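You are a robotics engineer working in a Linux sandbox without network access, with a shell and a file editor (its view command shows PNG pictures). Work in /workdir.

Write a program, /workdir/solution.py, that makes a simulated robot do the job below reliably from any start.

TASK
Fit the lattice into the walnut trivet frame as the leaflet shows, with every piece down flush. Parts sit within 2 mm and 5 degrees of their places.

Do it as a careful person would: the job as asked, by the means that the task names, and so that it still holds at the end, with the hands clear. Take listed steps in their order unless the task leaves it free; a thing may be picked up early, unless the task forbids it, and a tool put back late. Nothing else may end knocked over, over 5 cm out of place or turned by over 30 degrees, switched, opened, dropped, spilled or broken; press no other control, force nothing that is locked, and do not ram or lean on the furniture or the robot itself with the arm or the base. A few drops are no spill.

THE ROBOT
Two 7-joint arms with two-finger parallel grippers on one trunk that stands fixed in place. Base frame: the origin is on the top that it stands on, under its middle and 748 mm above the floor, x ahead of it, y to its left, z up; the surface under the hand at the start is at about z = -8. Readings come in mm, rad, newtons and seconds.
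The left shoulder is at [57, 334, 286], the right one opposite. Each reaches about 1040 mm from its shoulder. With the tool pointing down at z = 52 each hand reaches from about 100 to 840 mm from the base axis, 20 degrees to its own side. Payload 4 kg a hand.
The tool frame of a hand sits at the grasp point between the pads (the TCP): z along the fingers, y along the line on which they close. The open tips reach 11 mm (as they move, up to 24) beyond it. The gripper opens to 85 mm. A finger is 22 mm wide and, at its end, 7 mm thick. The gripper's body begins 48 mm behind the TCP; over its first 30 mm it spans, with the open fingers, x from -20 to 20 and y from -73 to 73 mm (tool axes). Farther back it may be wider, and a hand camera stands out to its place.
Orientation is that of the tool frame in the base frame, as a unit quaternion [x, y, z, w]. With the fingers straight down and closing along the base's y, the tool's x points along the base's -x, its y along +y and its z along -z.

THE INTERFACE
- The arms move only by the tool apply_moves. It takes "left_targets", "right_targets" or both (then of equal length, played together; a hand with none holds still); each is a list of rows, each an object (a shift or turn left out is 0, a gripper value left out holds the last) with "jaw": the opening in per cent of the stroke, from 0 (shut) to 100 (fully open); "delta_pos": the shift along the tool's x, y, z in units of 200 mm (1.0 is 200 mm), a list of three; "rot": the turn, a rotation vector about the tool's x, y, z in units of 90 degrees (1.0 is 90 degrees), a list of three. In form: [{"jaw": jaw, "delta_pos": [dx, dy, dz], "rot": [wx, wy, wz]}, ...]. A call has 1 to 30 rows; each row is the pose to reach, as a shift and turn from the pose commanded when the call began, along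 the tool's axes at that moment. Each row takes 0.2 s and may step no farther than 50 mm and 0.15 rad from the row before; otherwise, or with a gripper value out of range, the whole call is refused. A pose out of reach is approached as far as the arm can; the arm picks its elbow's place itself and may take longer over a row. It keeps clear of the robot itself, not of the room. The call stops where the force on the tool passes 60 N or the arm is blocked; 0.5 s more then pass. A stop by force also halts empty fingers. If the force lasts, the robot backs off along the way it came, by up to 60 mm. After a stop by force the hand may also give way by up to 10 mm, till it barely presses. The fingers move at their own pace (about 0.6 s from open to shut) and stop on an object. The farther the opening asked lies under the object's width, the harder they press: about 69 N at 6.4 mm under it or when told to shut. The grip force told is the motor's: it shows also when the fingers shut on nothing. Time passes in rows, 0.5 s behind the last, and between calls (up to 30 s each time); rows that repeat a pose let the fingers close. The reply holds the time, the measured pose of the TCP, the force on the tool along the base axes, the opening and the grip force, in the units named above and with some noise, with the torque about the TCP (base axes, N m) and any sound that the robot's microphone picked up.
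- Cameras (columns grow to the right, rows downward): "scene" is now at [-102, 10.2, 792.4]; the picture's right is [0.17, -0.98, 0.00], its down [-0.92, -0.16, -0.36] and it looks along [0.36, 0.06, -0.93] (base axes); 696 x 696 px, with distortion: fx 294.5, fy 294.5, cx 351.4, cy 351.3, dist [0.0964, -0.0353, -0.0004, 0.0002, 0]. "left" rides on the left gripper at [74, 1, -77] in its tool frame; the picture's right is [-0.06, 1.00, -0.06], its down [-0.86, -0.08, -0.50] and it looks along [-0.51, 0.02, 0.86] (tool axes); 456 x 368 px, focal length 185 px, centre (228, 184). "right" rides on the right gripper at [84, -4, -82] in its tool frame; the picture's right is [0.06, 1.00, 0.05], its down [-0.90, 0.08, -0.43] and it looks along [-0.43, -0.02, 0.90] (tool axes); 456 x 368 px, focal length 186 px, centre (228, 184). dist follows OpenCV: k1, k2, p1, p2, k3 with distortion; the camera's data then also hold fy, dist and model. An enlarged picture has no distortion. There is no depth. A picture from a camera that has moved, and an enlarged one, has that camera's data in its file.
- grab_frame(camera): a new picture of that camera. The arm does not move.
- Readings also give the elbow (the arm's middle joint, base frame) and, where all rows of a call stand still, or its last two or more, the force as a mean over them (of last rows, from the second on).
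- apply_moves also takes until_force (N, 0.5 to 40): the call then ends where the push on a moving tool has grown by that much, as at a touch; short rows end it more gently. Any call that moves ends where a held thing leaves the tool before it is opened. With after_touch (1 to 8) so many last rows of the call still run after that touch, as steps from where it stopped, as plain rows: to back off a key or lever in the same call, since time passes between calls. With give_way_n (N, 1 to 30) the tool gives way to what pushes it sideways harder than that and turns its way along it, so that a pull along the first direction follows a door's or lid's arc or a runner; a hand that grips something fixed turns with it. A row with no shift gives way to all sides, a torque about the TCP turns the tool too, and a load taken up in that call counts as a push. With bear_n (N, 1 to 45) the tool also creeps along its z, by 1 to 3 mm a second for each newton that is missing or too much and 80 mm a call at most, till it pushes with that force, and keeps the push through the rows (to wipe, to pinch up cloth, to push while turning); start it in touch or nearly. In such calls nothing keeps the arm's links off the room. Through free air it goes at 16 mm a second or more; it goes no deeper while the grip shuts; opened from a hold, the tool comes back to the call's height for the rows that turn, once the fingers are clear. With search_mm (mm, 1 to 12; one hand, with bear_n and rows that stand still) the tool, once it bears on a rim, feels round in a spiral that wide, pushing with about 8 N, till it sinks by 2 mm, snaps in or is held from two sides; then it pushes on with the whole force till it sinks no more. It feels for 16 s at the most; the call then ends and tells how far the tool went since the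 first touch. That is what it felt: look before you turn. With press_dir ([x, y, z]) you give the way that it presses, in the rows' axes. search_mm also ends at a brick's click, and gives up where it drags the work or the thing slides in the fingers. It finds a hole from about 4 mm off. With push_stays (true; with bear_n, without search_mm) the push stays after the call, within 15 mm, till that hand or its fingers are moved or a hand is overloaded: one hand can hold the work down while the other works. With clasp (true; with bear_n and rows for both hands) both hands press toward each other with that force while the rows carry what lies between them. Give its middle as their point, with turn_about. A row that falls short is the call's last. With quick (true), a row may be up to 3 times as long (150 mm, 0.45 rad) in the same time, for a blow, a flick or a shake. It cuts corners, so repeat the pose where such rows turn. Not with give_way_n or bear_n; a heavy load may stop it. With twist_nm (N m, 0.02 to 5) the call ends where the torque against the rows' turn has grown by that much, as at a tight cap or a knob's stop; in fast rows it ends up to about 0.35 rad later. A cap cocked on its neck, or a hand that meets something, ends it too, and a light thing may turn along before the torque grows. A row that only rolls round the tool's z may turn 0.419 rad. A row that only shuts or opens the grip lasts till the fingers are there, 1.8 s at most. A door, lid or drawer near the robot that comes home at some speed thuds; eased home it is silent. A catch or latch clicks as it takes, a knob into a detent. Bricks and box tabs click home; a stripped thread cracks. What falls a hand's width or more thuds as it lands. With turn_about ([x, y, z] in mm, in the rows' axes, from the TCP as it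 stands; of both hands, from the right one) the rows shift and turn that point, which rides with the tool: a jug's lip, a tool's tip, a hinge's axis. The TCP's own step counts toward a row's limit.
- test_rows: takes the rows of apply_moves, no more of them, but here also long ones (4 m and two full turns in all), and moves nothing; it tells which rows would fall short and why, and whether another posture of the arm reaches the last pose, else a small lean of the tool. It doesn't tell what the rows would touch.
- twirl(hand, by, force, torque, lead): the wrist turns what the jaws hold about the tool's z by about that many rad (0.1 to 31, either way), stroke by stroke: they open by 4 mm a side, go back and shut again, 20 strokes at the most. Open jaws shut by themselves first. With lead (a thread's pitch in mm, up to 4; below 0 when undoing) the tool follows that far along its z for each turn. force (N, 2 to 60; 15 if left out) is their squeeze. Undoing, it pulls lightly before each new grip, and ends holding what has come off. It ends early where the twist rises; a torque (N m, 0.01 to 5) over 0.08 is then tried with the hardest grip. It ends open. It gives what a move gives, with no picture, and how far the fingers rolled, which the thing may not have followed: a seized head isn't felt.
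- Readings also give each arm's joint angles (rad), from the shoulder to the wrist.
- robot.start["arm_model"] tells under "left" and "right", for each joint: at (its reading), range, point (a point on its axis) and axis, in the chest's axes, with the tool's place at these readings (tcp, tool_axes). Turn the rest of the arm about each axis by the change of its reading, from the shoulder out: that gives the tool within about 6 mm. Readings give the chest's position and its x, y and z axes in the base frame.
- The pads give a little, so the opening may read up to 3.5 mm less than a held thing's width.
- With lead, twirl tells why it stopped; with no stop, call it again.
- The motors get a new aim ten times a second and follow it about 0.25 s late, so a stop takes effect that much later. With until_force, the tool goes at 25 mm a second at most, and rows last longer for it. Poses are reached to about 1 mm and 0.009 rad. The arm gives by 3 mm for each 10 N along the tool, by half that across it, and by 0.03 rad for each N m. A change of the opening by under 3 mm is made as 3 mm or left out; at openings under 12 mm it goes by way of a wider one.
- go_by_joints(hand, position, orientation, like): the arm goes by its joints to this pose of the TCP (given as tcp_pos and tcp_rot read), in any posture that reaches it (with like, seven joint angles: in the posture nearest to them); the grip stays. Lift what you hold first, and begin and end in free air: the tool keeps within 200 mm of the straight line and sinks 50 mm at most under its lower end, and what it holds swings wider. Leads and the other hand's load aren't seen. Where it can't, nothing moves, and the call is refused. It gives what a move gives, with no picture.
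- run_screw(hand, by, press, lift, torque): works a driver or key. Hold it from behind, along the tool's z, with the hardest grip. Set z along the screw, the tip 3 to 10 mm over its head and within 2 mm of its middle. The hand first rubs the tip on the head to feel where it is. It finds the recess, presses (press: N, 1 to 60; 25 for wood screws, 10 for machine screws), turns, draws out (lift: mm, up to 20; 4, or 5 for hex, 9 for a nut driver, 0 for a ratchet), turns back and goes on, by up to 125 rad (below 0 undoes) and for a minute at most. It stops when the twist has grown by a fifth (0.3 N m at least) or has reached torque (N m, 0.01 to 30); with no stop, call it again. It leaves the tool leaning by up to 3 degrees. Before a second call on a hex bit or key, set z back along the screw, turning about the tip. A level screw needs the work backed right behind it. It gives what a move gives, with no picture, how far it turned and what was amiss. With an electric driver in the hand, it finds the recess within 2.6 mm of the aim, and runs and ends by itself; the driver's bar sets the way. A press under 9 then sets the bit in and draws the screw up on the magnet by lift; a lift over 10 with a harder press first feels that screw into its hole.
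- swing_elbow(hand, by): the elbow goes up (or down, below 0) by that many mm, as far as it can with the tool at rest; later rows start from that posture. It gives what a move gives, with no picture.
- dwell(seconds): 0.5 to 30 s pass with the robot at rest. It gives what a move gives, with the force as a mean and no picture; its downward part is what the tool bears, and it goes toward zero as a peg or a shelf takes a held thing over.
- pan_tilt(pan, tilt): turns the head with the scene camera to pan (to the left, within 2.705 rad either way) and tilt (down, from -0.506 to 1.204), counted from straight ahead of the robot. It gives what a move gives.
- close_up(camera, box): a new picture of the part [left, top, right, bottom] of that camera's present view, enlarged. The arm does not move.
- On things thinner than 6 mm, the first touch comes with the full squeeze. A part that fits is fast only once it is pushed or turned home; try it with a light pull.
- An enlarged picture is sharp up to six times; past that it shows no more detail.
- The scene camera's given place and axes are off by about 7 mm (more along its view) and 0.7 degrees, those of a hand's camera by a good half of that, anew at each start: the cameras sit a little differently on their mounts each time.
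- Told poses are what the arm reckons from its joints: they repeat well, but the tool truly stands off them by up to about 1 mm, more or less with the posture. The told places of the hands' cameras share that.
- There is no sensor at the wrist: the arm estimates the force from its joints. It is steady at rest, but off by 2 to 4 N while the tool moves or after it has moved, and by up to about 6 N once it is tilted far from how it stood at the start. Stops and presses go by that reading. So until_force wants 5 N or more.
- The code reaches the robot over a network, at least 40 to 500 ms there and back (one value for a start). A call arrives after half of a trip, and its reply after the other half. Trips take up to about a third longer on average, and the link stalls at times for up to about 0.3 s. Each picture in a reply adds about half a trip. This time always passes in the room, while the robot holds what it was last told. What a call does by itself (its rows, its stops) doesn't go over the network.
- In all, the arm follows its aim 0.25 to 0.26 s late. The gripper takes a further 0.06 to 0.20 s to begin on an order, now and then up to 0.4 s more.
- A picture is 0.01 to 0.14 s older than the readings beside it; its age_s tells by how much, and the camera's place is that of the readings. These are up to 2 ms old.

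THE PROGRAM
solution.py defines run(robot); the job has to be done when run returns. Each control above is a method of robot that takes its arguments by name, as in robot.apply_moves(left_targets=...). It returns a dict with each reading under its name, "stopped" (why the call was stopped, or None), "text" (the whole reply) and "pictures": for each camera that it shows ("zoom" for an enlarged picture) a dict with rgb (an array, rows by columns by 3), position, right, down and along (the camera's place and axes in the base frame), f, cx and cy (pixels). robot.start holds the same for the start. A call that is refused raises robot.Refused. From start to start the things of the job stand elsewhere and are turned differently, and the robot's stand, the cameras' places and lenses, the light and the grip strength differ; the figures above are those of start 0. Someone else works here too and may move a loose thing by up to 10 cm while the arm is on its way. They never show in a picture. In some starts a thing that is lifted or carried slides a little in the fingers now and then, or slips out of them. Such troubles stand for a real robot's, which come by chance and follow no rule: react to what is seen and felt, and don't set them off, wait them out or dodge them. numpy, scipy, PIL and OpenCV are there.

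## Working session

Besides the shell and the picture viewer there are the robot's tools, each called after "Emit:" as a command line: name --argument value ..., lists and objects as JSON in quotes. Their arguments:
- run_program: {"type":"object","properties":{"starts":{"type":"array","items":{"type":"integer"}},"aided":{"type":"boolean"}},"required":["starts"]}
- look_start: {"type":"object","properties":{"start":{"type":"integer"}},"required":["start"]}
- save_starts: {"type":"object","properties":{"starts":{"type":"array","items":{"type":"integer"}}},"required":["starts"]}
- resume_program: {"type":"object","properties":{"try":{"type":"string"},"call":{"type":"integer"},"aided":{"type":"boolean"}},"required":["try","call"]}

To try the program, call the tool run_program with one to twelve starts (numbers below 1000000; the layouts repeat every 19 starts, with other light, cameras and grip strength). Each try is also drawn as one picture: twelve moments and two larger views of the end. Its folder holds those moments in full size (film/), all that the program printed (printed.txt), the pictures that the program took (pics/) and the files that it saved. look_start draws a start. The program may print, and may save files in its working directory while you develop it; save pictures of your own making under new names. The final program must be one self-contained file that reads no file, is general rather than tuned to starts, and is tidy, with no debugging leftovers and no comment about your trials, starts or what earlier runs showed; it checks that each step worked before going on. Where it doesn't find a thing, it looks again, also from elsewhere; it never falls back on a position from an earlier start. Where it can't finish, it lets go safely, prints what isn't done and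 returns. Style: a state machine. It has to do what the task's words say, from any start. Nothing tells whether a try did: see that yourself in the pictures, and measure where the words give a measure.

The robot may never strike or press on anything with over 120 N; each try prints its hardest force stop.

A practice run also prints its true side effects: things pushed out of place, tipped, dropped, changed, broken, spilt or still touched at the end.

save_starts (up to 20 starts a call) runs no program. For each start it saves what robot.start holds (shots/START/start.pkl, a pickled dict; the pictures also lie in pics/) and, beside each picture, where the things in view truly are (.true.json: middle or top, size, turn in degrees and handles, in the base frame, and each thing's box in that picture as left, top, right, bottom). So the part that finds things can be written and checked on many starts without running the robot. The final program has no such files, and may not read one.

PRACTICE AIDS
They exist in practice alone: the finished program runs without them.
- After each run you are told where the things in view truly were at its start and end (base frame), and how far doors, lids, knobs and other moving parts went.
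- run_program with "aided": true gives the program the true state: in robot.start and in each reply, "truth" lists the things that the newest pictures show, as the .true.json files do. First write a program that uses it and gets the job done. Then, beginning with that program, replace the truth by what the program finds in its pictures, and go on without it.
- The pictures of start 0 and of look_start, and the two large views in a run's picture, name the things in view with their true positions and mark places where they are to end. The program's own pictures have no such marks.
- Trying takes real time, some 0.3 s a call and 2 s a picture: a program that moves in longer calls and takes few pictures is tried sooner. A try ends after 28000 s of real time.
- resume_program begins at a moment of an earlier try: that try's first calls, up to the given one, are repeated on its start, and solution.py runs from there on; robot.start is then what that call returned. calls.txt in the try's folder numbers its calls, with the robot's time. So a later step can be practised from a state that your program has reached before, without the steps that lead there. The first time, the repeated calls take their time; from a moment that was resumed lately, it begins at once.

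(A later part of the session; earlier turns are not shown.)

```bash
cd /workdir && ls && wc -l src/*.py && cat dev/build.sh && ls dev runs | head -120
```

```text
dev
pics
runs
shots
solution.py
src
start0
    69 src/00_head.py
    64 src/10_kin.py
   168 src/15_shapes.py
    35 src/16_seats.py
    81 src/17_robot.py
   104 src/20_view.py
   260 src/25_fit.py
   338 src/30_survey.py
   114 src/40_rig.py
   371 src/50_plan.py
   447 src/60_job.py
  2051 total
#!/bin/bash
# usage: build.sh [extra files appended]; with none, the notes are left out
cd /workdir
python3 - "$@" <<'P'
import glob,sys,re
parts=[open(f).read().strip('\n') for f in sorted(glob.glob('src/*.py'))+sys.argv[1:]]
text='\n\n\n'.join(parts)+'\n'
if not sys.argv[1:]:
    text=re.sub(r'(?m)^ *self\.note\(.*\n','',text)
open('solution.py','w').write(text)
P
python3 -c "import ast;ast.parse(open('/workdir/solution.py').read())" && wc -l solution.py
dev:
basic.py
build.sh
cal.pkl
chain.py
collect.py
e1.py
ed.py
first.py
gt.pkl
leaf.py
lib.py
lint.py
mont.py
sab.py
stat.py
t1.py
t2.py
t3.py
t4.py
t5.py
t6.py
t7.py
trace.py

runs:
002_start0
004_start0
005_start0
006_start0
007_start3
007_start8
008_start0
008_start1
008_start2
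008_start22
008_start23
008_start27
008_start3
008_start4
008_start5
008_start6
008_start7
008_start8
009_start0
010_start0
011_start0
012_start1
012_start19
012_start2
012_start22
012_start23
012_start27
012_start3
012_start4
012_start5
012_start6
012_start7
012_start8
014_start11405
014_start1900
014_start3801
014_start5702
014_start7603
014_start9504
016_start11405
016_start5702
017_start13306
017_start15207
017_start17108
017_start190000
017_start380001
017_start41
017_start42
018_start15207
018_start380001
019_start76000
019_start76001
019_start76002
019_start76003
019_start76004
019_start76005
019_start76006
019_start76007
019_start76008
020_start95002
020_start95005
021_start10
021_start11
021_start12
021_start13
021_start14
021_start15
021_start16
021_start17
021_start18
021_start9
023_start9
```

```bash
cd /workdir && cat src/00_head.py src/10_kin.py src/15_shapes.py src/16_seats.py src/17_robot.py
```

```text
"""Fits the lattice into the walnut trivet frame, in the order that the leaflet shows."""

import collections
import enum
import functools
import heapq
import itertools
from dataclasses import dataclass, field, replace

import cv2
import numpy as np
from scipy import ndimage
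from scipy.spatial import ConvexHull
from scipy.spatial.transform import Rotation

HANDS = ("left", "right")
OTHER = {"left": "right", "right": "left"}
SIDE = {"left": 1.0, "right": -1.0}
EX, EY, EZ = np.eye(3)


# ---------------------------------------------------------------- poses (4 x 4 matrices, mm)

def rot(vector):
    return Rotation.from_rotvec(vector).as_matrix()


def rotvec(matrix):
    return Rotation.from_matrix(matrix[..., :3, :3]).as_rotvec()


def pose(position=(0.0, 0.0, 0.0), axes=None):
    out = np.eye(4)
    out[:3, 3] = position
    if axes is not None:
        out[:3, :3] = axes
    return out


def turn(vector):
    return pose(axes=rot(vector))


def inv(a):
    return pose(-a[:3, :3].T @ a[:3, 3], a[:3, :3].T)


def apply(a, points):
    return np.asarray(points) @ a[:3, :3].T + a[:3, 3]


def unit(v):
    return v / np.maximum(np.linalg.norm(v, axis=-1, keepdims=True), 1e-9)


def heading(a):
    return np.arctan2(a[1, 0], a[0, 0])


def gap(a, b):
    """Distance (mm) and angle (degrees) between two poses."""
    return np.linalg.norm(a[:3, 3] - b[:3, 3]), np.degrees(np.linalg.norm(rotvec(inv(a) @ b)))


FINGERS_DOWN = turn(np.pi * EY)


def tool_down(position, yaw):
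    return pose(position) @ turn(yaw * EZ) @ FINGERS_DOWN
# ---------------------------------------------------------------- arm kinematics

class Kinematics:
    """Forward and inverse kinematics of one arm, for many postures at once."""

    def __init__(self, start, hand):
        model = start["arm_model"][hand]
        chest = pose(start["chest position"], np.array(start["chest axes"]).T)
        self.at = np.array(model["at"])
        self.limits = np.array(model["range"])
        self.points = apply(chest, model["point"])
        self.axes = unit(np.array(model["axis"]) @ chest[:3, :3].T)
        self.tool = pose(start[hand + "_tcp_pos"], Rotation.from_quat(start[hand + "_tcp_rot"]).as_matrix())
        self.cross = np.array([np.cross(np.eye(3), axis) for axis in self.axes])

    def forward(self, q):
        """Tool poses, and each joint's point and axis."""
        q = np.atleast_2d(q) - self.at
        r, t = np.tile(np.eye(3), (len(q), 1, 1)), np.zeros((len(q), 3))
        points, axes = [], []
        for angle, point, axis, k in zip(q.T[:, :, None, None], self.points, self.axes, self.cross):
            points.append(r @ point + t)
            axes.append(r @ axis)
            r = r @ (np.eye(3) + np.sin(angle) * k + (1 - np.cos(angle)) * (k @ k))
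            t = points[-1] - r @ point
        tools = np.tile(np.eye(4), (len(q), 1, 1))
        tools[:, :3, :3], tools[:, :3, 3] = r, t
        return tools @ self.tool, np.stack(points, 1), np.stack(axes, 1)

    def solve(self, tools, seeds, hold_roll=False):
        """Postures near the seeds that reach the tool poses, and which of them do."""
        q = np.array(np.broadcast_to(seeds, (len(tools), 7)), float)
        miss = np.full(len(q), np.inf)
        for _ in range(25):
            busy = np.flatnonzero(miss > 0.2)
            if not len(busy):
                break
            now, points, axes = self.forward(q[busy])
            twist = rotvec(tools[busy, :3, :3] @ now[:, :3, :3].transpose(0, 2, 1))
            error = np.concatenate([tools[busy, :3, 3] - now[:, :3, 3], 300 * twist], 1)
            miss[busy] = np.linalg.norm(error, axis=1)
            jac = np.concatenate([np.cross(axes, now[:, None, :3, 3] - points), 300 * axes], 2)
            if hold_roll:
                jac[:, 2] = 0
            normal = jac.transpose(0, 2, 1) @ jac + 100 * np.eye(6)
            step = (jac @ np.linalg.solve(normal, error[..., None]))[..., 0]
            q[busy] += step / np.maximum(1, np.abs(step).max(1, keepdims=True) / 0.5)
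        q = (q + np.pi) % (2 * np.pi) - np.pi
        return q, (miss < 1) & (self.slack(q) > 0.02)

    def slack(self, q):
        return np.minimum(q - self.limits[:, 0], self.limits[:, 1] - q).min(-1)

    def postures(self, tools, roll):
        """Elbow-up postures for the tool poses, with the upper arm rolled as given."""
        wrist = tools @ np.append(apply(inv(self.tool), self.points[5]), 1)
        out = wrist[:, :3] - self.points[0]
        seeds = np.tile([0, 0.5, roll, 1.7, 0, 1.0, 0], (len(tools), 1))
        reached = self.forward(seeds[0])[1][0, 5] - self.points[0]
        seeds[:, 0] = self.axes[0, 2] * (np.arctan2(out[:, 1], out[:, 0]) - np.arctan2(reached[1], reached[0]))
        rest = self.forward(seeds)[0][:, :3, :3].transpose(0, 2, 1) @ tools[:, :3, :3]
        spin = np.arctan2(rest[:, 1, 0] - rest[:, 0, 1], rest[:, 0, 0] + rest[:, 1, 1])
        seeds[:, 6] = spin * (self.axes[6] @ self.tool[:3, 2])
        return self.solve(tools, seeds, hold_roll=True)
# ---------------------------------------------------------------- shapes

def block(x, y, z):
    """Corners of a box; a single number stands for plus and minus that."""
    return np.array(list(itertools.product(*[s if np.ndim(s) else (-s, s) for s in (x, y, z)])), float)


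def quarter(points, k):
    return points @ rot(k * np.pi / 2 * EZ).T


class Shape:
    """A union of convex pieces, with points along the edges that a picture can show."""

    def __init__(self, pieces, spacing=None):
        self.pieces = [np.asarray(piece, float) for piece in pieces]
        self.corners = np.concatenate(self.pieces)
        self.half = np.ptp(self.corners, axis=0) / 2
        self.middle = self.corners.min(0) + self.half
        faces = [np.unique(ConvexHull(piece).equations.round(5) + 0.0, axis=0) for piece in self.pieces]
        self.planes = np.array([np.resize(face, (max(map(len, faces)), 4)) for face in faces])
        if spacing:
            edges = [edge for piece, face in zip(self.pieces, faces) for edge in self.edges_of(piece, face, spacing)]
            self.points, self.tangents, self.normals = (np.concatenate(column) for column in zip(*edges))

    def edges_of(self, piece, faces, spacing):
        on = np.abs(piece @ faces[:, :3].T + faces[:, 3]) < 0.02
        for i, j in itertools.combinations(range(len(faces)), 2):
            ends, normals = piece[on[:, i] & on[:, j]], faces[[i, j], :3]
            if len(ends) < 2 or normals[0] @ normals[1] > 0.99:
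                continue
            tangent = unit(np.cross(*normals))
            a, b = ends[np.argmin(ends @ tangent)], ends[np.argmax(ends @ tangent)]
            length = np.linalg.norm(b - a)
            if length < 2.5:
                continue
            count = max(2, round(length / spacing))
            points = a + np.outer((np.arange(count) + 0.5) / count, b - a)
            real = np.ones(count, bool)
            for normal, other in (normals, normals[::-1]):
                beyond = points + 0.3 * unit(other - (other @ normal) * normal)
                real &= (self.distance(beyond - 0.03 * normal) > 0) | (self.distance(beyond + 0.03 * normal) < 0)
            yield points[real], np.tile(tangent, (real.sum(), 1)), np.tile(normals, (real.sum(), 1, 1))

    def distance(self, points):
        """A lower bound of the points' distances from the shape, below zero inside it."""
        flat = points.reshape(-1, 3)
        bound = np.linalg.norm(np.maximum(np.abs(flat - self.middle) - self.half, 0), axis=1)
        near = bound < (15 if len(self.pieces) > 3 else np.inf)
        sides = flat[near] @ self.planes[..., :3].transpose(1, 2, 0) + self.planes[..., 3].T[:, None]
        bound[near] = np.maximum(sides.max(0).min(-1), np.where(bound[near] > 0, bound[near], -np.inf))
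        return bound.reshape(points.shape[:-1])

    def hides(self, points, eye, grown=-0.15):
        """Which points have the shape between them and the eye."""
        normals, offsets = self.planes[..., :3].transpose(1, 2, 0), self.planes[..., 3].T[:, None] - grown
        near, far = points @ normals + offsets, eye[None] @ normals + offsets
        cut = near / np.where(near == far, 1e-9, near - far)
        enter = np.where(near > 0, np.where(far > 0, 2.0, cut), 0.0).max(0)
        leave = np.where((near <= 0) & (far > 0), cut, 1.0).min(0)
        return (enter < leave).any(-1)


@dataclass(eq=False)
class Body:
    shape: Shape
    pose: np.ndarray
    kind: str = ""

    @property
    def centre(self):
        return self.pose[:3, 3]

    def corners(self, margin=0.0):
        low, high = self.shape.corners.min(0) - margin, self.shape.corners.max(0) + margin
        return apply(self.pose, block(*zip(low, high)))

    def distance(self, points):
        return self.shape.distance(apply(inv(self.pose), points))

    def hides(self, points, eye, grown=-0.15):
        back = inv(self.pose)
        return self.shape.hides(apply(back, points), apply(back, eye), grown)

    def at(self, new_pose):
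        return Body(self.shape, new_pose, self.kind)

    def paint(self, view, image, value):
        for piece in self.shape.pieces:
            pixels, depth = view.project(apply(self.pose, piece))
            if depth.min() > 5:
                cv2.fillConvexPoly(image, cv2.convexHull(np.int32(pixels * 8)), value, shift=3)


def bevelled(x, y, z, bevel, sides):
    """A box whose top edges at the given ends (low x, high x) are bevelled."""
    top = (x[0] + bevel * sides[0], x[1] - bevel * sides[1])
    return np.concatenate([block(x, y, (z[0], z[1] - bevel)), block(top, y, (z[1],))])


class Kit:
    """The kit's proportions. Its size is measured on the frame, whose origin is the middle of its rim."""

    HEIGHT, THICK, PITCH = 19.0, 6.0, 62.0
    OUTER, INNER, FRAME_HEIGHT = 104.0, 90.0, 24.0
    BOARD, BOARD_HEIGHT = 128.0, 12.0
    STRIP, BRACE, SLOT, BEVEL = 95.0, 39.0, 3.3, 1.2
    TAPER, TAPER_HEIGHT = 1.0, 2.3
    CLEAR_OF_NOTCHES = {"strip": (-62, 62), "red": (-18, 18), "cherry": (0,)}

    def __init__(self, scale):
        self.scale, self.height = scale, self.HEIGHT * scale
        self.rim_height = (self.FRAME_HEIGHT + self.BOARD_HEIGHT) * scale
        self.frame = self.shape(self.frame_pieces(), 6.0)
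        self.jig = self.shape(self.frame_pieces() + self.jig_pieces(), 8.0)
        self.parts = {"strip": self.shape(self.strip_pieces(), 6.0),
                      "red": self.shape(self.notched_brace_pieces(), 4.0),
                      "cherry": self.shape([np.concatenate([self.brace_end(1), self.brace_end(-1)])], 4.0)}
        self.rim_spots = scale * np.concatenate([quarter(block((-62, 0, 62), (98,), (0,)), k) for k in range(4)])
        self.press_spots = {kind: scale * block(along, (0,), (0,)) for kind, along in self.CLEAR_OF_NOTCHES.items()}
        self.holders = [self.shape(self.holder_pieces(100, (-70, 70), 8, (-75, -25, 25, 75)), 10.0),
                        self.shape(self.holder_pieces(80, (-77, -27, 27, 77), 5, (-55, 0, 55)), 10.0)]

    def shape(self, pieces, spacing=None):
        return Shape([piece * self.scale for piece in pieces], spacing)

    def slotted(self, end, y, z):
        near, far = self.PITCH / 2 - self.SLOT, self.PITCH / 2 + self.SLOT
        spans = (((-end, -far), (0, 1)), ((-near, near), (1, 1)), ((far, end), (1, 0)))
        return [bevelled(x, y, z, self.BEVEL, sides) for x, sides in spans]

    def frame_pieces(self):
        wall, back = (-self.HEIGHT, 0), self.STRIP + 0.7
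        side = [block(self.OUTER, (back, self.OUTER), wall)] + self.slotted(back, (self.INNER, back), wall)
        floor = block(self.OUTER, self.OUTER, (-self.FRAME_HEIGHT, -self.HEIGHT))
        return [floor] + [quarter(piece, k) for k in range(4) for piece in side]

    def jig_pieces(self):
        top = -self.FRAME_HEIGHT
        cleat = block(60, (self.OUTER + 1, self.OUTER + 21), (top, top + 10))
        return [block(self.BOARD, self.BOARD, (top - self.BOARD_HEIGHT, top))] + [quarter(cleat, k) for k in range(4)]

    def strip_pieces(self):
        lower = block(self.STRIP, self.THICK / 2, (-self.HEIGHT / 2, 0))
        return [lower] + self.slotted(self.STRIP, self.THICK / 2, (0, self.HEIGHT / 2))

    def brace_end(self, sign):
        """Corners of a brace's pointed end, which is bevelled above and below."""
        corners = []
        for inset, z in ((0, self.HEIGHT / 2 - self.TAPER_HEIGHT), (self.TAPER, self.HEIGHT / 2)):
            tip, half = self.BRACE - inset * np.sqrt(2), self.THICK / 2 - inset
            corners += [block((sign * tip,), (0,), z), block((sign * (tip - half),), half, z)]
        return np.concatenate(corners)

    def notched_brace_pieces(self):
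        half, top = self.THICK / 2, self.HEIGHT / 2
        keel = np.concatenate([block(self.SLOT, half, (self.TAPER_HEIGHT - top, 0)),
                               block(self.SLOT, half - self.TAPER, (-top,))])
        cheek = np.concatenate([self.brace_end(1), block((self.SLOT,), half, top - self.TAPER_HEIGHT),
                                block((self.SLOT,), half - self.TAPER, (-top,)),
                                block((self.SLOT + self.BEVEL,), half - self.TAPER, (top,))])
        return [keel, cheek, cheek * (-1, 1, 1)]

    @staticmethod
    def holder_pieces(depth, ribs, width, slots):
        cuts = [-depth] + [slot + side for slot in slots for side in (-3.5, 3.5)] + [depth]
        return [block(105, depth, (0, 9))] + [block((rib - width, rib + width), span, (9, 16))
                                              for rib in ribs for span in zip(cuts[::2], cuts[1::2])]
# ---------------------------------------------------------------- what the leaflet shows

@dataclass(eq=False)
class Seat:
    """A part's place in the frame's axes, and the part once it is known to be down in it."""
    name: str
    kind: str
    pose: np.ndarray
    part: Body = None

    def poses(self, frame_pose):
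        rolls = (0.0, np.pi) if self.kind == "cherry" else (0.0,)
        return [frame_pose @ self.pose @ turn(yaw * EZ) @ turn(roll * EX) for yaw in (0.0, np.pi) for roll in rolls]

    def nearest(self, frame_pose, part_pose):
        return min(self.poses(frame_pose), key=lambda option: gap(option, part_pose)[1])

    def has_entered(self, frame_pose, part):
        target = self.nearest(frame_pose, part.pose)
        along, across, up = np.abs(apply(inv(target), part.centre))
        return part.kind == self.kind and gap(target, part.pose)[1] < 14 and along < 3 and across < 2.5 and up < 15


def leaflet_steps(kit):
    """The seats in the leaflet's order."""
    def seat(name, kind, x, y, degrees, notch_down=False):
        place = np.array([x * Kit.PITCH, y * Kit.PITCH, -Kit.HEIGHT / 2]) * kit.scale
        return Seat(name, kind, pose(place) @ turn(np.radians(degrees) * EZ) @ turn(notch_down * np.pi * EX))

    rows, columns = (("far", 1), ("near", -1)), (("left", -1), ("right", 1))
    return [*(seat(f"{row} lower strip", "strip", 0, y / 2, 0) for row, y in rows),
            *(seat(f"{column} upper strip", "strip", x / 2, 0, 90, True) for column, x in columns),
            seat("lower red brace", "red", 0, 0, 45), seat("upper red brace", "red", 0, 0, -45, True),
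            *(seat(f"{row} {column} corner brace", "cherry", x, y, -45 * x * y)
              for row, y in rows for column, x in columns)]
# ---------------------------------------------------------------- the robot's own bulk

@dataclass(eq=False)
class Balls:
    centres: np.ndarray
    radii: np.ndarray

    def corners(self, margin=0.0):
        reach = self.radii[:, None] + margin
        return block(*zip((self.centres - reach).min(0), (self.centres + reach).max(0)))

    def distance(self, points):
        flat = points.reshape(-1, 3)
        squares = (flat ** 2).sum(1)[:, None] - 2 * flat @ self.centres.T + (self.centres ** 2).sum(1)
        return (np.sqrt(np.abs(squares)) - self.radii).min(1).reshape(points.shape[:-1])

    def hides(self, points, eye):
        rays, centres = points - eye, self.centres - eye
        along = np.clip(unit(rays) @ centres.T, 0, np.linalg.norm(rays, axis=1)[:, None])
        return (np.linalg.norm(along[..., None] * unit(rays)[:, None] - centres, axis=2) < self.radii).any(1)

    def paint(self, view, image, value):
        directions = unit(block((-1, -0.4, 0.4, 1), (-1, -0.4, 0.4, 1), (-1, -0.4, 0.4, 1)))
        for centre, radius in zip(self.centres, self.radii):
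            pixels, depth = view.project(centre + radius * directions)
            if depth.min() > 5:
                cv2.fillConvexPoly(image, cv2.convexHull(np.int32(pixels)), value)


MAST = Body(Shape([block(62, 62, (-20, 85)), block((-112, 88), 28, (82, 108)),
                   np.concatenate([block(24, 24, (100,)), block((-170, -120), 24, (780,))])]), np.eye(4), "mast")
ARM_FEET = Body(Shape([block((4, 116), (side * 274, side * 386), (-20, 3)) for side in (1, -1)]), np.eye(4), "foot")
FULL_OPENING = 85.0
PAD_HALF = 11.0
FINGER_THICK = 7.0


def tip_reach(opening):
    """How far the finger tips stand beyond the TCP."""
    return np.sqrt(57.0 ** 2 - ((opening - 12) / 2) ** 2) - 33.0


@functools.lru_cache(maxsize=None)
def hand_shape(opening):
    y, z = opening / 2, tip_reach(opening)
    back = y + FINGER_THICK
    finger = [block(PAD_HALF, (y, back), (z - 38, z)), block(8, (back, back + 6.5), (z - 38, z - 6)),
              np.concatenate([block(14, (y + 1, y + 18), (z - 35,)), block(20, (y + 1, y + 35), (z - 46,)),
                              block(20, (8, 67 + 0.07 * opening), (-76, -60))])]
    body = [block(22, 36, (-80, -48)), block((-52, 40), 43, (-170, -76)), block((40, 88), 48, (-170, -128)),
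            np.concatenate([block((92, 108), 18, (-112, -88)), block((40,), 8, (-125, -108))])]
    return Shape(finger + [piece * (1, -1, 1) for piece in finger] + body, 22.0)


@functools.lru_cache(maxsize=None)
def hand_points(opening):
    """Points on the hand and its camera, close-set near the finger tips."""
    y, z = opening / 2, tip_reach(opening)
    back = y + FINGER_THICK
    finger = np.concatenate([block(np.linspace(-PAD_HALF, PAD_HALF, 5), np.linspace(y, back, 3), (z, z - 12)),
                             block((-8, 0, 8), (back + 6.5,), (z - 6, z - 20))])
    camera, flanks = block((62, 100), 18, (-76,)), block((-52, -6, 40), (-43, 0, 43), (-145, -120, -98))
    shape = hand_shape(opening)
    return np.concatenate([finger, finger * (1, -1, 1), shape.corners, shape.points, camera, flanks])


def arm_balls(joints, tools):
    """Centres and radii of balls that cover an arm down to the hand, for many postures."""
    foot, wrist_end = joints[:, 0] - 120 * EZ, tools[:, :3, 3] - 195 * tools[:, :3, 2]
    links = ((foot, joints[:, 1], (52, 52, 52, 52, 55, 62, 72)),
             (joints[:, 1], joints[:, 3], (72, 70, 62, 54, 52, 54, 62, 68, 70)),
             (joints[:, 3], joints[:, 5], (70, 64, 54, 46, 46, 52, 58)),
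             (joints[:, 5], wrist_end, (58, 54, 46, 42)))
    centres = [a + (b - a) * t for a, b, radii in links for t in np.linspace(0, 1, len(radii))]
    return np.stack(centres, 1), np.concatenate([radii for _, _, radii in links]).astype(float)


def arm_bulk(kinematics, q, opening, tool=None):
    tools, joints, _ = kinematics.forward(q)
    centres, radii = arm_balls(joints, tools)
    return [Balls(centres[0], radii), Body(hand_shape(round(opening)), tools[0] if tool is None else tool, "hand")]
```

```bash
cd /workdir && cat src/20_view.py src/25_fit.py
```

```text
# ---------------------------------------------------------------- pictures

@dataclass(eq=False)
class View:
    """A pinhole picture. told is the camera's pose as read, pose the corrected one."""
    camera: str
    told: np.ndarray
    pose: np.ndarray
    f: float
    centre: np.ndarray
    rgb: np.ndarray
    blockers: list = field(default_factory=list)

    def project(self, points):
        """Pixels and depths."""
        local = (np.asarray(points) - self.pose[:3, 3]) @ self.pose[:3, :3]
        depth = np.maximum(local[..., 2], 1.0)
        return self.f * local[..., :2] / depth[..., None] + self.centre, depth

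    def on_level(self, pixels, z):
        """Where the pixels' rays meet the height z."""
        flat = (np.asarray(pixels, float) - self.centre) / self.f
        rays = flat @ self.pose[:3, :2].T + self.pose[:3, 2]
        return self.pose[:3, 3] + rays * ((z - self.pose[2, 3]) / np.minimum(rays[..., 2], -1e-3))[..., None]

    def shows(self, pixels, margin=3):
        return ((pixels >= margin) & (pixels < np.array(self.rgb.shape[1::-1]) - 1 - margin)).all(-1)


class Camera:
    """Takes enlarged pictures of a place, joined from several where one is too coarse."""

    MAX_ZOOM = 6.0

    def __init__(self, robot, name):
        picture = robot.start["pictures"][name]
        self.robot, self.name = robot, name
        self.size = np.array(picture["rgb"].shape[1::-1], float)
        self.f, self.centre = picture["f"], np.array([picture["cx"], picture["cy"]])
        self.radial = picture.get("dist", (0, 0))[:2]
        self.correction = np.eye(4)

    @staticmethod
    def pose_of(picture):
        axes = np.array([picture["right"], picture["down"], picture["along"]]).T
        return pose(picture["position"], Rotation.from_matrix(axes).as_matrix())

    @staticmethod
    def centre_of(picture):
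        return np.array([picture["cx"], picture["cy"]]) - 0.5

    def pixels(self, flat):
        r2 = np.minimum((flat ** 2).sum(-1, keepdims=True), 2.0)
        return self.f * flat * (1 + self.radial[0] * r2 + self.radial[1] * r2 ** 2) + self.centre

    def tile(self, low, high):
        corners = self.pixels(np.array(list(itertools.product(*zip(low, high)))))
        box = np.clip([corners.min(0), corners.max(0)], 0, self.size)
        return self.robot.close_up(camera=self.name, box=box.ravel().tolist())["pictures"]["zoom"]

    def look(self, told, points, grain):
        """A view that holds the points, at about grain mm a pixel."""
        local = apply(inv(told @ self.correction), points)
        depth = np.maximum(local[:, 2], 30.0)
        flat = local[:, :2] / depth[:, None]
        first, last = -self.centre / self.f, (self.size - self.centre) / self.f
        least = self.size / self.f / self.MAX_ZOOM
        low, high = np.clip(flat.min(0), first, last), np.clip(flat.max(0), first, last)
        span = np.maximum(high - low, least)
        low = np.clip((low + high - span) / 2, first, last - span)
        f = min(np.median(depth) / grain, self.MAX_ZOOM * self.f)
        count = np.maximum(np.round(span * f / self.size + 0.2), 1).astype(int)
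        step, lap = span / count, 0.02 * (count.max() > 1)
        tiles = [self.tile(low + step * (np.array(i) - lap), low + step * (np.array(i) + 1 + lap))
                 for i in np.ndindex(*count)]
        rgb, f, centre = tiles[0]["rgb"], tiles[0]["f"], self.centre_of(tiles[0])
        if len(tiles) > 1:
            centre = -low * f - 3
            rgb = self.join(tiles, f, centre, (span * f).astype(int) - 6)
        told = self.pose_of(tiles[0])
        return View(self.name, told, told @ self.correction, f, centre, np.ascontiguousarray(rgb, np.uint8))

    def join(self, tiles, f, centre, size):
        """Blends tiles into one picture, evening out their exposures where they overlap."""
        total = np.zeros((size[1], size[0], 3), np.float32)
        weight = np.zeros((size[1], size[0], 1), np.float32)
        for tile in tiles:
            k = f / tile["f"]
            origin = centre - k * self.centre_of(tile)
            low = np.maximum(np.ceil(origin), 0).astype(int)
            high = np.minimum(origin + k * (self.size - 1) + 1, size).astype(int)
            rgb = cv2.warpAffine(np.float32(tile["rgb"]), np.c_[k * np.eye(2), origin - low], tuple(high - low),
                                 flags=cv2.INTER_CUBIC, borderMode=cv2.BORDER_REPLICATE)
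            area = np.s_[low[1]:high[1], low[0]:high[0]]
            shared = weight[area][..., 0] > 0
            if shared.any():
                before = total[area][shared] / weight[area][shared]
                rgb *= np.clip(np.median((before + 1) / (np.abs(rgb[shared]) + 1), axis=0), 0.6, 1.6)
            ramps = [np.minimum(np.arange(n) + 1, n - np.arange(n)).clip(0, 30) for n in rgb.shape[:2]]
            feather = np.float32(np.outer(*ramps))[..., None]
            total[area] += rgb * feather
            weight[area] += feather
        total /= np.maximum(weight, 1e-6)
        return np.clip(total * min(1.0, 255 / max(np.percentile(total[::8, ::8], 99.8), 1)), 0, 255)
# ---------------------------------------------------------------- fitting shapes to pictures

CONTRAST = np.float32([[0.33, 0.33, 0.33], [1.2, -1.2, 0.0], [0.4, 0.4, -0.8]]).T


class Outline:
    """The edge points of a body that one view shows, and the picture's edges near them."""

    def __init__(self, view, body, others=()):
        self.view, shape = view, body.shape
        eye, points = view.pose[:3, 3], apply(body.pose, shape.points)
        rays = unit(apply(inv(body.pose), eye) - shape.points)
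        facing = np.einsum("nkj,nj->nk", shape.normals, rays)
        seen = (facing.max(1) > 0.08) & (np.abs((shape.tangents * rays).sum(1)) < 0.9)
        seen = np.flatnonzero(seen & view.shows(view.project(points)[0], 5))
        seen = seen[~body.hides(points[seen], eye)]
        for other in (*others, *view.blockers):
            seen = seen[~other.hides(points[seen] + 2.5 * unit(eye - points[seen]), eye)]
        self.points, self.tangents = shape.points[seen], shape.tangents[seen]
        self.outer = facing[seen].min(1) <= 0.08
        self.outward = shape.normals[seen].sum(1) * self.outer[:, None]

    def place(self, body_pose, scale=1.0):
        self.world = apply(body_pose, self.points * scale)
        self.pixels, self.depth = self.view.project(self.world)
        along = unit(self.view.project(self.world + self.tangents @ body_pose[:3, :3].T)[0] - self.pixels)
        self.along, self.across = along, along[:, ::-1] * (1, -1)
        self.grain = np.median(self.depth) / self.view.f

    def strengths(self, reach):
        """Offsets (pixels) across the edges, and the picture's contrast at each of them."""
        step = max(0.7, reach / self.grain / 24)
        offsets = step * np.arange(-(n := int(max(reach / self.grain, 2.0) / step) + 4), n + 1)
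        line = self.pixels[:, None] + offsets[None, :, None] * self.across[:, None]
        colours = sum(np.float32(cv2.remap(self.view.rgb, np.float32(line + t * self.along[:, None]), None,
                                           cv2.INTER_LINEAR, borderMode=cv2.BORDER_REPLICATE))
                      for t in np.linspace(-1, 1, 5) * max(2.0, 0.8 / self.grain))
        slope = ndimage.gaussian_filter1d(colours, 1.1, axis=1, order=1)
        slope /= ndimage.uniform_filter1d(colours, 15, axis=1) + 75
        return offsets[3:-3], 4 * np.linalg.norm(slope @ CONTRAST, axis=2)[:, 3:-3]

    def align(self, reach, angle=0.0):
        """Aims at the shift and turn of the whole outline that meets the most edges."""
        offsets, strength = self.strengths(1.5 * reach)
        strength = np.pad(np.sqrt(np.minimum(strength, 0.5)), ((0, 0), (1, 1)), "mean")
        radial = self.pixels - self.pixels.mean(0)
        lever = radial[:, 0] * self.across[:, 1] - radial[:, 1] * self.across[:, 0]
        shifts = offsets[np.abs(offsets) <= max(reach / self.grain, 1.5)]
        turns = np.linspace(-angle, angle, 9 if angle else 1)
        moves = np.array(list(itertools.product(shifts, shifts, turns))) @ np.c_[self.across, lever].T
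        index = np.clip(np.rint((moves - offsets[0]) / (offsets[1] - offsets[0])) + 1, 0, len(offsets) + 1)
        best = strength[np.arange(len(lever)), index.astype(int)].sum(1).argmax()
        self.targets, self.trust = self.pixels + moves[best][:, None] * self.across, np.ones(len(lever))

    def snap(self, reach):
        """Aims each point at the clearest edge near it."""
        offsets, strength = self.strengths(reach)
        before, here, after = strength[:, :-2], strength[:, 1:-1], strength[:, 2:]
        merit = np.where((here > before) & (here >= after), np.sqrt(here), 0)
        best = (merit * np.exp(-(offsets[1:-1] / offsets[-1]) ** 2)).argmax(1)
        before, here, after, merit = (a[np.arange(len(best)), best] for a in (before, here, after, merit))
        fine = np.clip(0.5 * (after - before) / np.maximum(2 * here - before - after, 1e-6), -0.5, 0.5)
        self.targets = self.pixels + (offsets[best + 1] + fine * (offsets[1] - offsets[0]))[:, None] * self.across
        self.trust = np.clip((merit ** 2 - 0.03) / 0.15, 0, 1)

    def errors(self):
        """How far (mm) each point is from its aim, and how that changes as the point moves."""
        flat = (self.pixels - self.view.centre) / self.view.f
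        slope = np.c_[self.across, -(self.across * flat).sum(1)] @ self.view.pose[:3, :3].T
        return ((self.targets - self.pixels) * self.across).sum(1) * self.depth / self.view.f, slope

    def support(self):
        """For each point, how well (0 to 1) an edge of the picture bears it out."""
        self.snap(1.5)
        return self.trust * np.exp(-(self.errors()[0] / (0.45 + 0.6 * self.grain)) ** 2)


def nudge(twist):
    return pose(twist[:3], rot(twist[3:6]))


def spread(mm, degrees):
    return np.r_[np.broadcast_to(mm, 3), np.radians(np.broadcast_to(degrees, 3))]


def twist_slopes(frame, points, slope):
    return np.c_[slope @ frame[:3, :3], np.cross(points - frame[:3, 3], slope) @ frame[:3, :3]]


FIXED = spread(1e-3, 1e-4)


class Fit:
    """Moves a body, the views and the cameras' mounts, each within its doubt, till the edges agree."""

    def __init__(self, body, views, doubt, others=(), view_doubt=spread(0.3, 0.04), mount_doubt=FIXED,
                 scale_doubt=1e-6):
        self.start, self.body, self.others = body, body, others
        self.origins = [view.pose for view in views]
        self.views = [replace(view) for view in views]
        self.cameras = sorted({view.camera for view in views})
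        view_doubts = np.broadcast_to(view_doubt, (len(views), 6)).ravel()
        self.doubt = np.r_[doubt, scale_doubt, view_doubts, np.tile(mount_doubt, len(self.cameras))]
        self.x = np.zeros(len(self.doubt))
        self.trace()

    def view_slots(self, view):
        own = 7 + 6 * self.views.index(view)
        mount = 7 + 6 * (len(self.views) + self.cameras.index(view.camera))
        return np.arange(own, own + 6), np.arange(mount, mount + 6)

    def mount(self, camera):
        return nudge(self.x[7 + 6 * (len(self.views) + self.cameras.index(camera)):])

    def trace(self):
        outlines = [Outline(view, self.body, self.others) for view in self.views]
        self.outlines = [outline for outline in outlines if len(outline.points) >= 6]
        self.update()

    def update(self):
        self.body, self.scale = self.start.at(self.start.pose @ nudge(self.x)), 1 + self.x[6]
        for view, origin in zip(self.views, self.origins):
            own, mount = self.view_slots(view)
            view.pose = origin @ nudge(self.x[own] + self.x[mount])
        for outline in self.outlines:
            outline.place(self.body.pose, self.scale)

    def solve(self, tolerance):
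        matrix, vector = np.diag(self.doubt ** -2), -self.x * self.doubt ** -2
        for outline in self.outlines:
            error, slope = outline.errors()
            eye = -twist_slopes(outline.view.pose, outline.world, slope)
            size = (slope * (outline.world - self.body.centre)).sum(1)
            jac = np.c_[twist_slopes(self.body.pose, outline.world, slope), size, eye, eye]
            slots = np.concatenate([np.arange(7), *self.view_slots(outline.view)])
            weight = outline.trust * np.where(outline.outer, 1.0, 0.4) / (0.2 + outline.grain) ** 2
            weight /= (1 + (error / max(tolerance, 0.8 * outline.grain)) ** 2) ** 2
            # A light thing looks a little wider on a dark ground; such widening must not count as nearness.
            swell = np.sign((slope @ self.body.pose[:3, :3] * outline.outward).sum(1))
            swell = np.c_[swell, swell * outline.points[:, 0] / self.body.shape.half[0]]
            pull = jac - swell @ np.linalg.solve(swell.T * weight @ swell + 4 * np.eye(2), swell.T * weight @ jac)
            matrix[np.ix_(slots, slots)] += pull.T * weight @ jac
            vector[slots] += pull.T * weight @ error
        self.x += np.linalg.solve(matrix, vector)
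        self.update()

    def align(self, reach, degrees=0.0):
        for outline in self.outlines:
            outline.align(reach, np.radians(degrees))
        for tolerance in (100.0, reach, reach / 2):
            self.solve(tolerance)
        self.trace()
        return self

    def follow(self, view_poses):
        """Takes the edges from where each view, registered by itself, has the body."""
        for outline in self.outlines:
            registered = replace(outline.view, pose=view_poses[self.views.index(outline.view)])
            outline.targets, outline.trust = registered.project(outline.world)[0], np.ones(len(outline.world))
        for tolerance in (100.0, 100.0, 10.0):
            self.solve(tolerance)
        self.trace()
        return self

    def refine(self, *reaches):
        for reach in reaches:
            for outline in self.outlines:
                outline.snap(reach)
            for share in (1.0, 0.6, 0.4):
                self.solve(reach * share)
        return self

    def supports(self):
        """For each view that shows the body, the share of its outline that the picture bears out."""
        return [np.average(o.support(), weights=np.where(o.outer, 1.0, 0.2)) for o in self.outlines]

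    def support(self):
        return float(np.average(self.supports(), weights=[len(o.points) for o in self.outlines])) \
            if self.outlines else 0.0


def register(view, body, reach, others=()):
    """The best fit of a view to a body, from starts at several distances."""
    fits = []
    step = 0.012 * (body.centre - view.pose[:3, 3])
    for k in (0, 1, -1, 2, -2, 3, -3, 4, -4, 5, -5)[:11 if reach > 5 else 3]:
        start = body.at(pose(k * step) @ body.pose)
        fit = Fit(start, [view], spread(15, (1, 1, 5)), others, view_doubt=FIXED)
        fit.align(reach, min(3.0, reach / 4)).refine(3, 2, 1.2, 0.8, 0.6)
        fits.append((fit.support(), body.pose @ inv(fit.body.pose) @ view.pose))
        if fits[-1][0] > 0.68:
            break
    return max(fits, key=lambda item: item[0])


class Plan:
    """A top view of the area that holds the given points; rows run along the base's y, columns along its x."""

    def __init__(self, points, grain):
        self.grain, self.low = grain, points[:, :2].min(0)
        self.size = tuple((np.ptp(points[:, :2], axis=0) / grain).astype(int).tolist())

    def to_pixels(self, view, z):
        lens = np.array([[view.f, 0, view.centre[0]], [0, view.f, view.centre[1]], [0, 0, 1]])
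        level = np.array([[self.grain, 0, self.low[0]], [0, self.grain, self.low[1]], [0, 0, z], [0, 0, 1]])
        return lens @ inv(view.pose)[:3] @ level

    def warp(self, view, image, z):
        return cv2.warpPerspective(image, self.to_pixels(view, z), self.size,
                                   flags=cv2.INTER_LINEAR | cv2.WARP_INVERSE_MAP)

    def unwarp(self, view, image, z):
        return cv2.warpPerspective(image, self.to_pixels(view, z), view.rgb.shape[1::-1])

    def place(self, column, row):
        return self.low + self.grain * np.stack([column, row], -1)

    def cells(self, z):
        rows, columns = np.indices(self.size[::-1])
        return np.dstack([self.place(columns, rows), np.full(rows.shape, z)])

    def match(self, image, pattern, radius, yaws, method=cv2.TM_CCOEFF_NORMED):
        """Score, place and yaw at which pattern(x, y) fits the top view best."""
        n = int(radius / self.grain)
        y, x = np.mgrid[-n:n + 1, -n:n + 1] * self.grain
        image, found = np.pad(image, n, "edge"), []
        for yaw in yaws:
            c, s = np.cos(yaw), np.sin(yaw)
            scores = cv2.matchTemplate(image, np.float32(pattern(c * x + s * y, c * y - s * x)), method)
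            _, score, _, (column, row) = cv2.minMaxLoc(scores)
            found.append((score, self.place(column, row), yaw))
        return max(found, key=lambda item: item[0])


WITHIN_REACH = block((0, 450, 900), (-700, 0, 700), (0,))
SURROUNDINGS = block((-500, 400, 1350), (-1050, 0, 1050), (0,))


def find_frame(view):
    """The frame's rough pose and size: a dark square in a rim of light wood. None if it isn't in view."""
    plan, rim = Plan(WITHIN_REACH, 3.0), Kit.FRAME_HEIGHT + Kit.BOARD_HEIGHT
    rgb = np.float32(plan.warp(view, cv2.blur(view.rgb, (3, 3)), Kit.BOARD_HEIGHT))
    warmth = np.clip(rgb[..., 0] - rgb[..., 2], 0, 70) + np.random.default_rng(0).random(rgb.shape[:2], np.float32)
    found = []
    for scale in (0.91, 0.955, 1.0, 1.045, 1.09):
        def pattern(x, y):
            return np.interp(np.maximum(abs(x), abs(y)) / scale,
                             (Kit.OUTER, Kit.OUTER + 4, Kit.BOARD - 2, Kit.BOARD + 2), (0.3, 1, 1, 0))
        found.append((*plan.match(warmth, pattern, 165, np.radians(np.arange(-135, -45, 3))), scale))
    score, place, yaw, scale = max(found, key=lambda item: item[0])
    if score < 0.4:
        return None
    return pose((*place, rim * scale - 6)) @ turn(yaw * EZ), scale


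def fit_jig(frame_pose, scale, views):
    """Fits the frame in its jig, its size and the cameras' mounts to the views."""
    jig = Body(Kit(scale).jig, frame_pose)
    fit = Fit(jig, views, spread((15, 15, 6), (0.01, 0.01, 5)), (), spread(0.5, 0.06), spread(5, 0.6), 0.05)
    return fit.follow([register(view, jig, 18)[1] for view in views]).refine(1.5, 1.0, 0.7)
```

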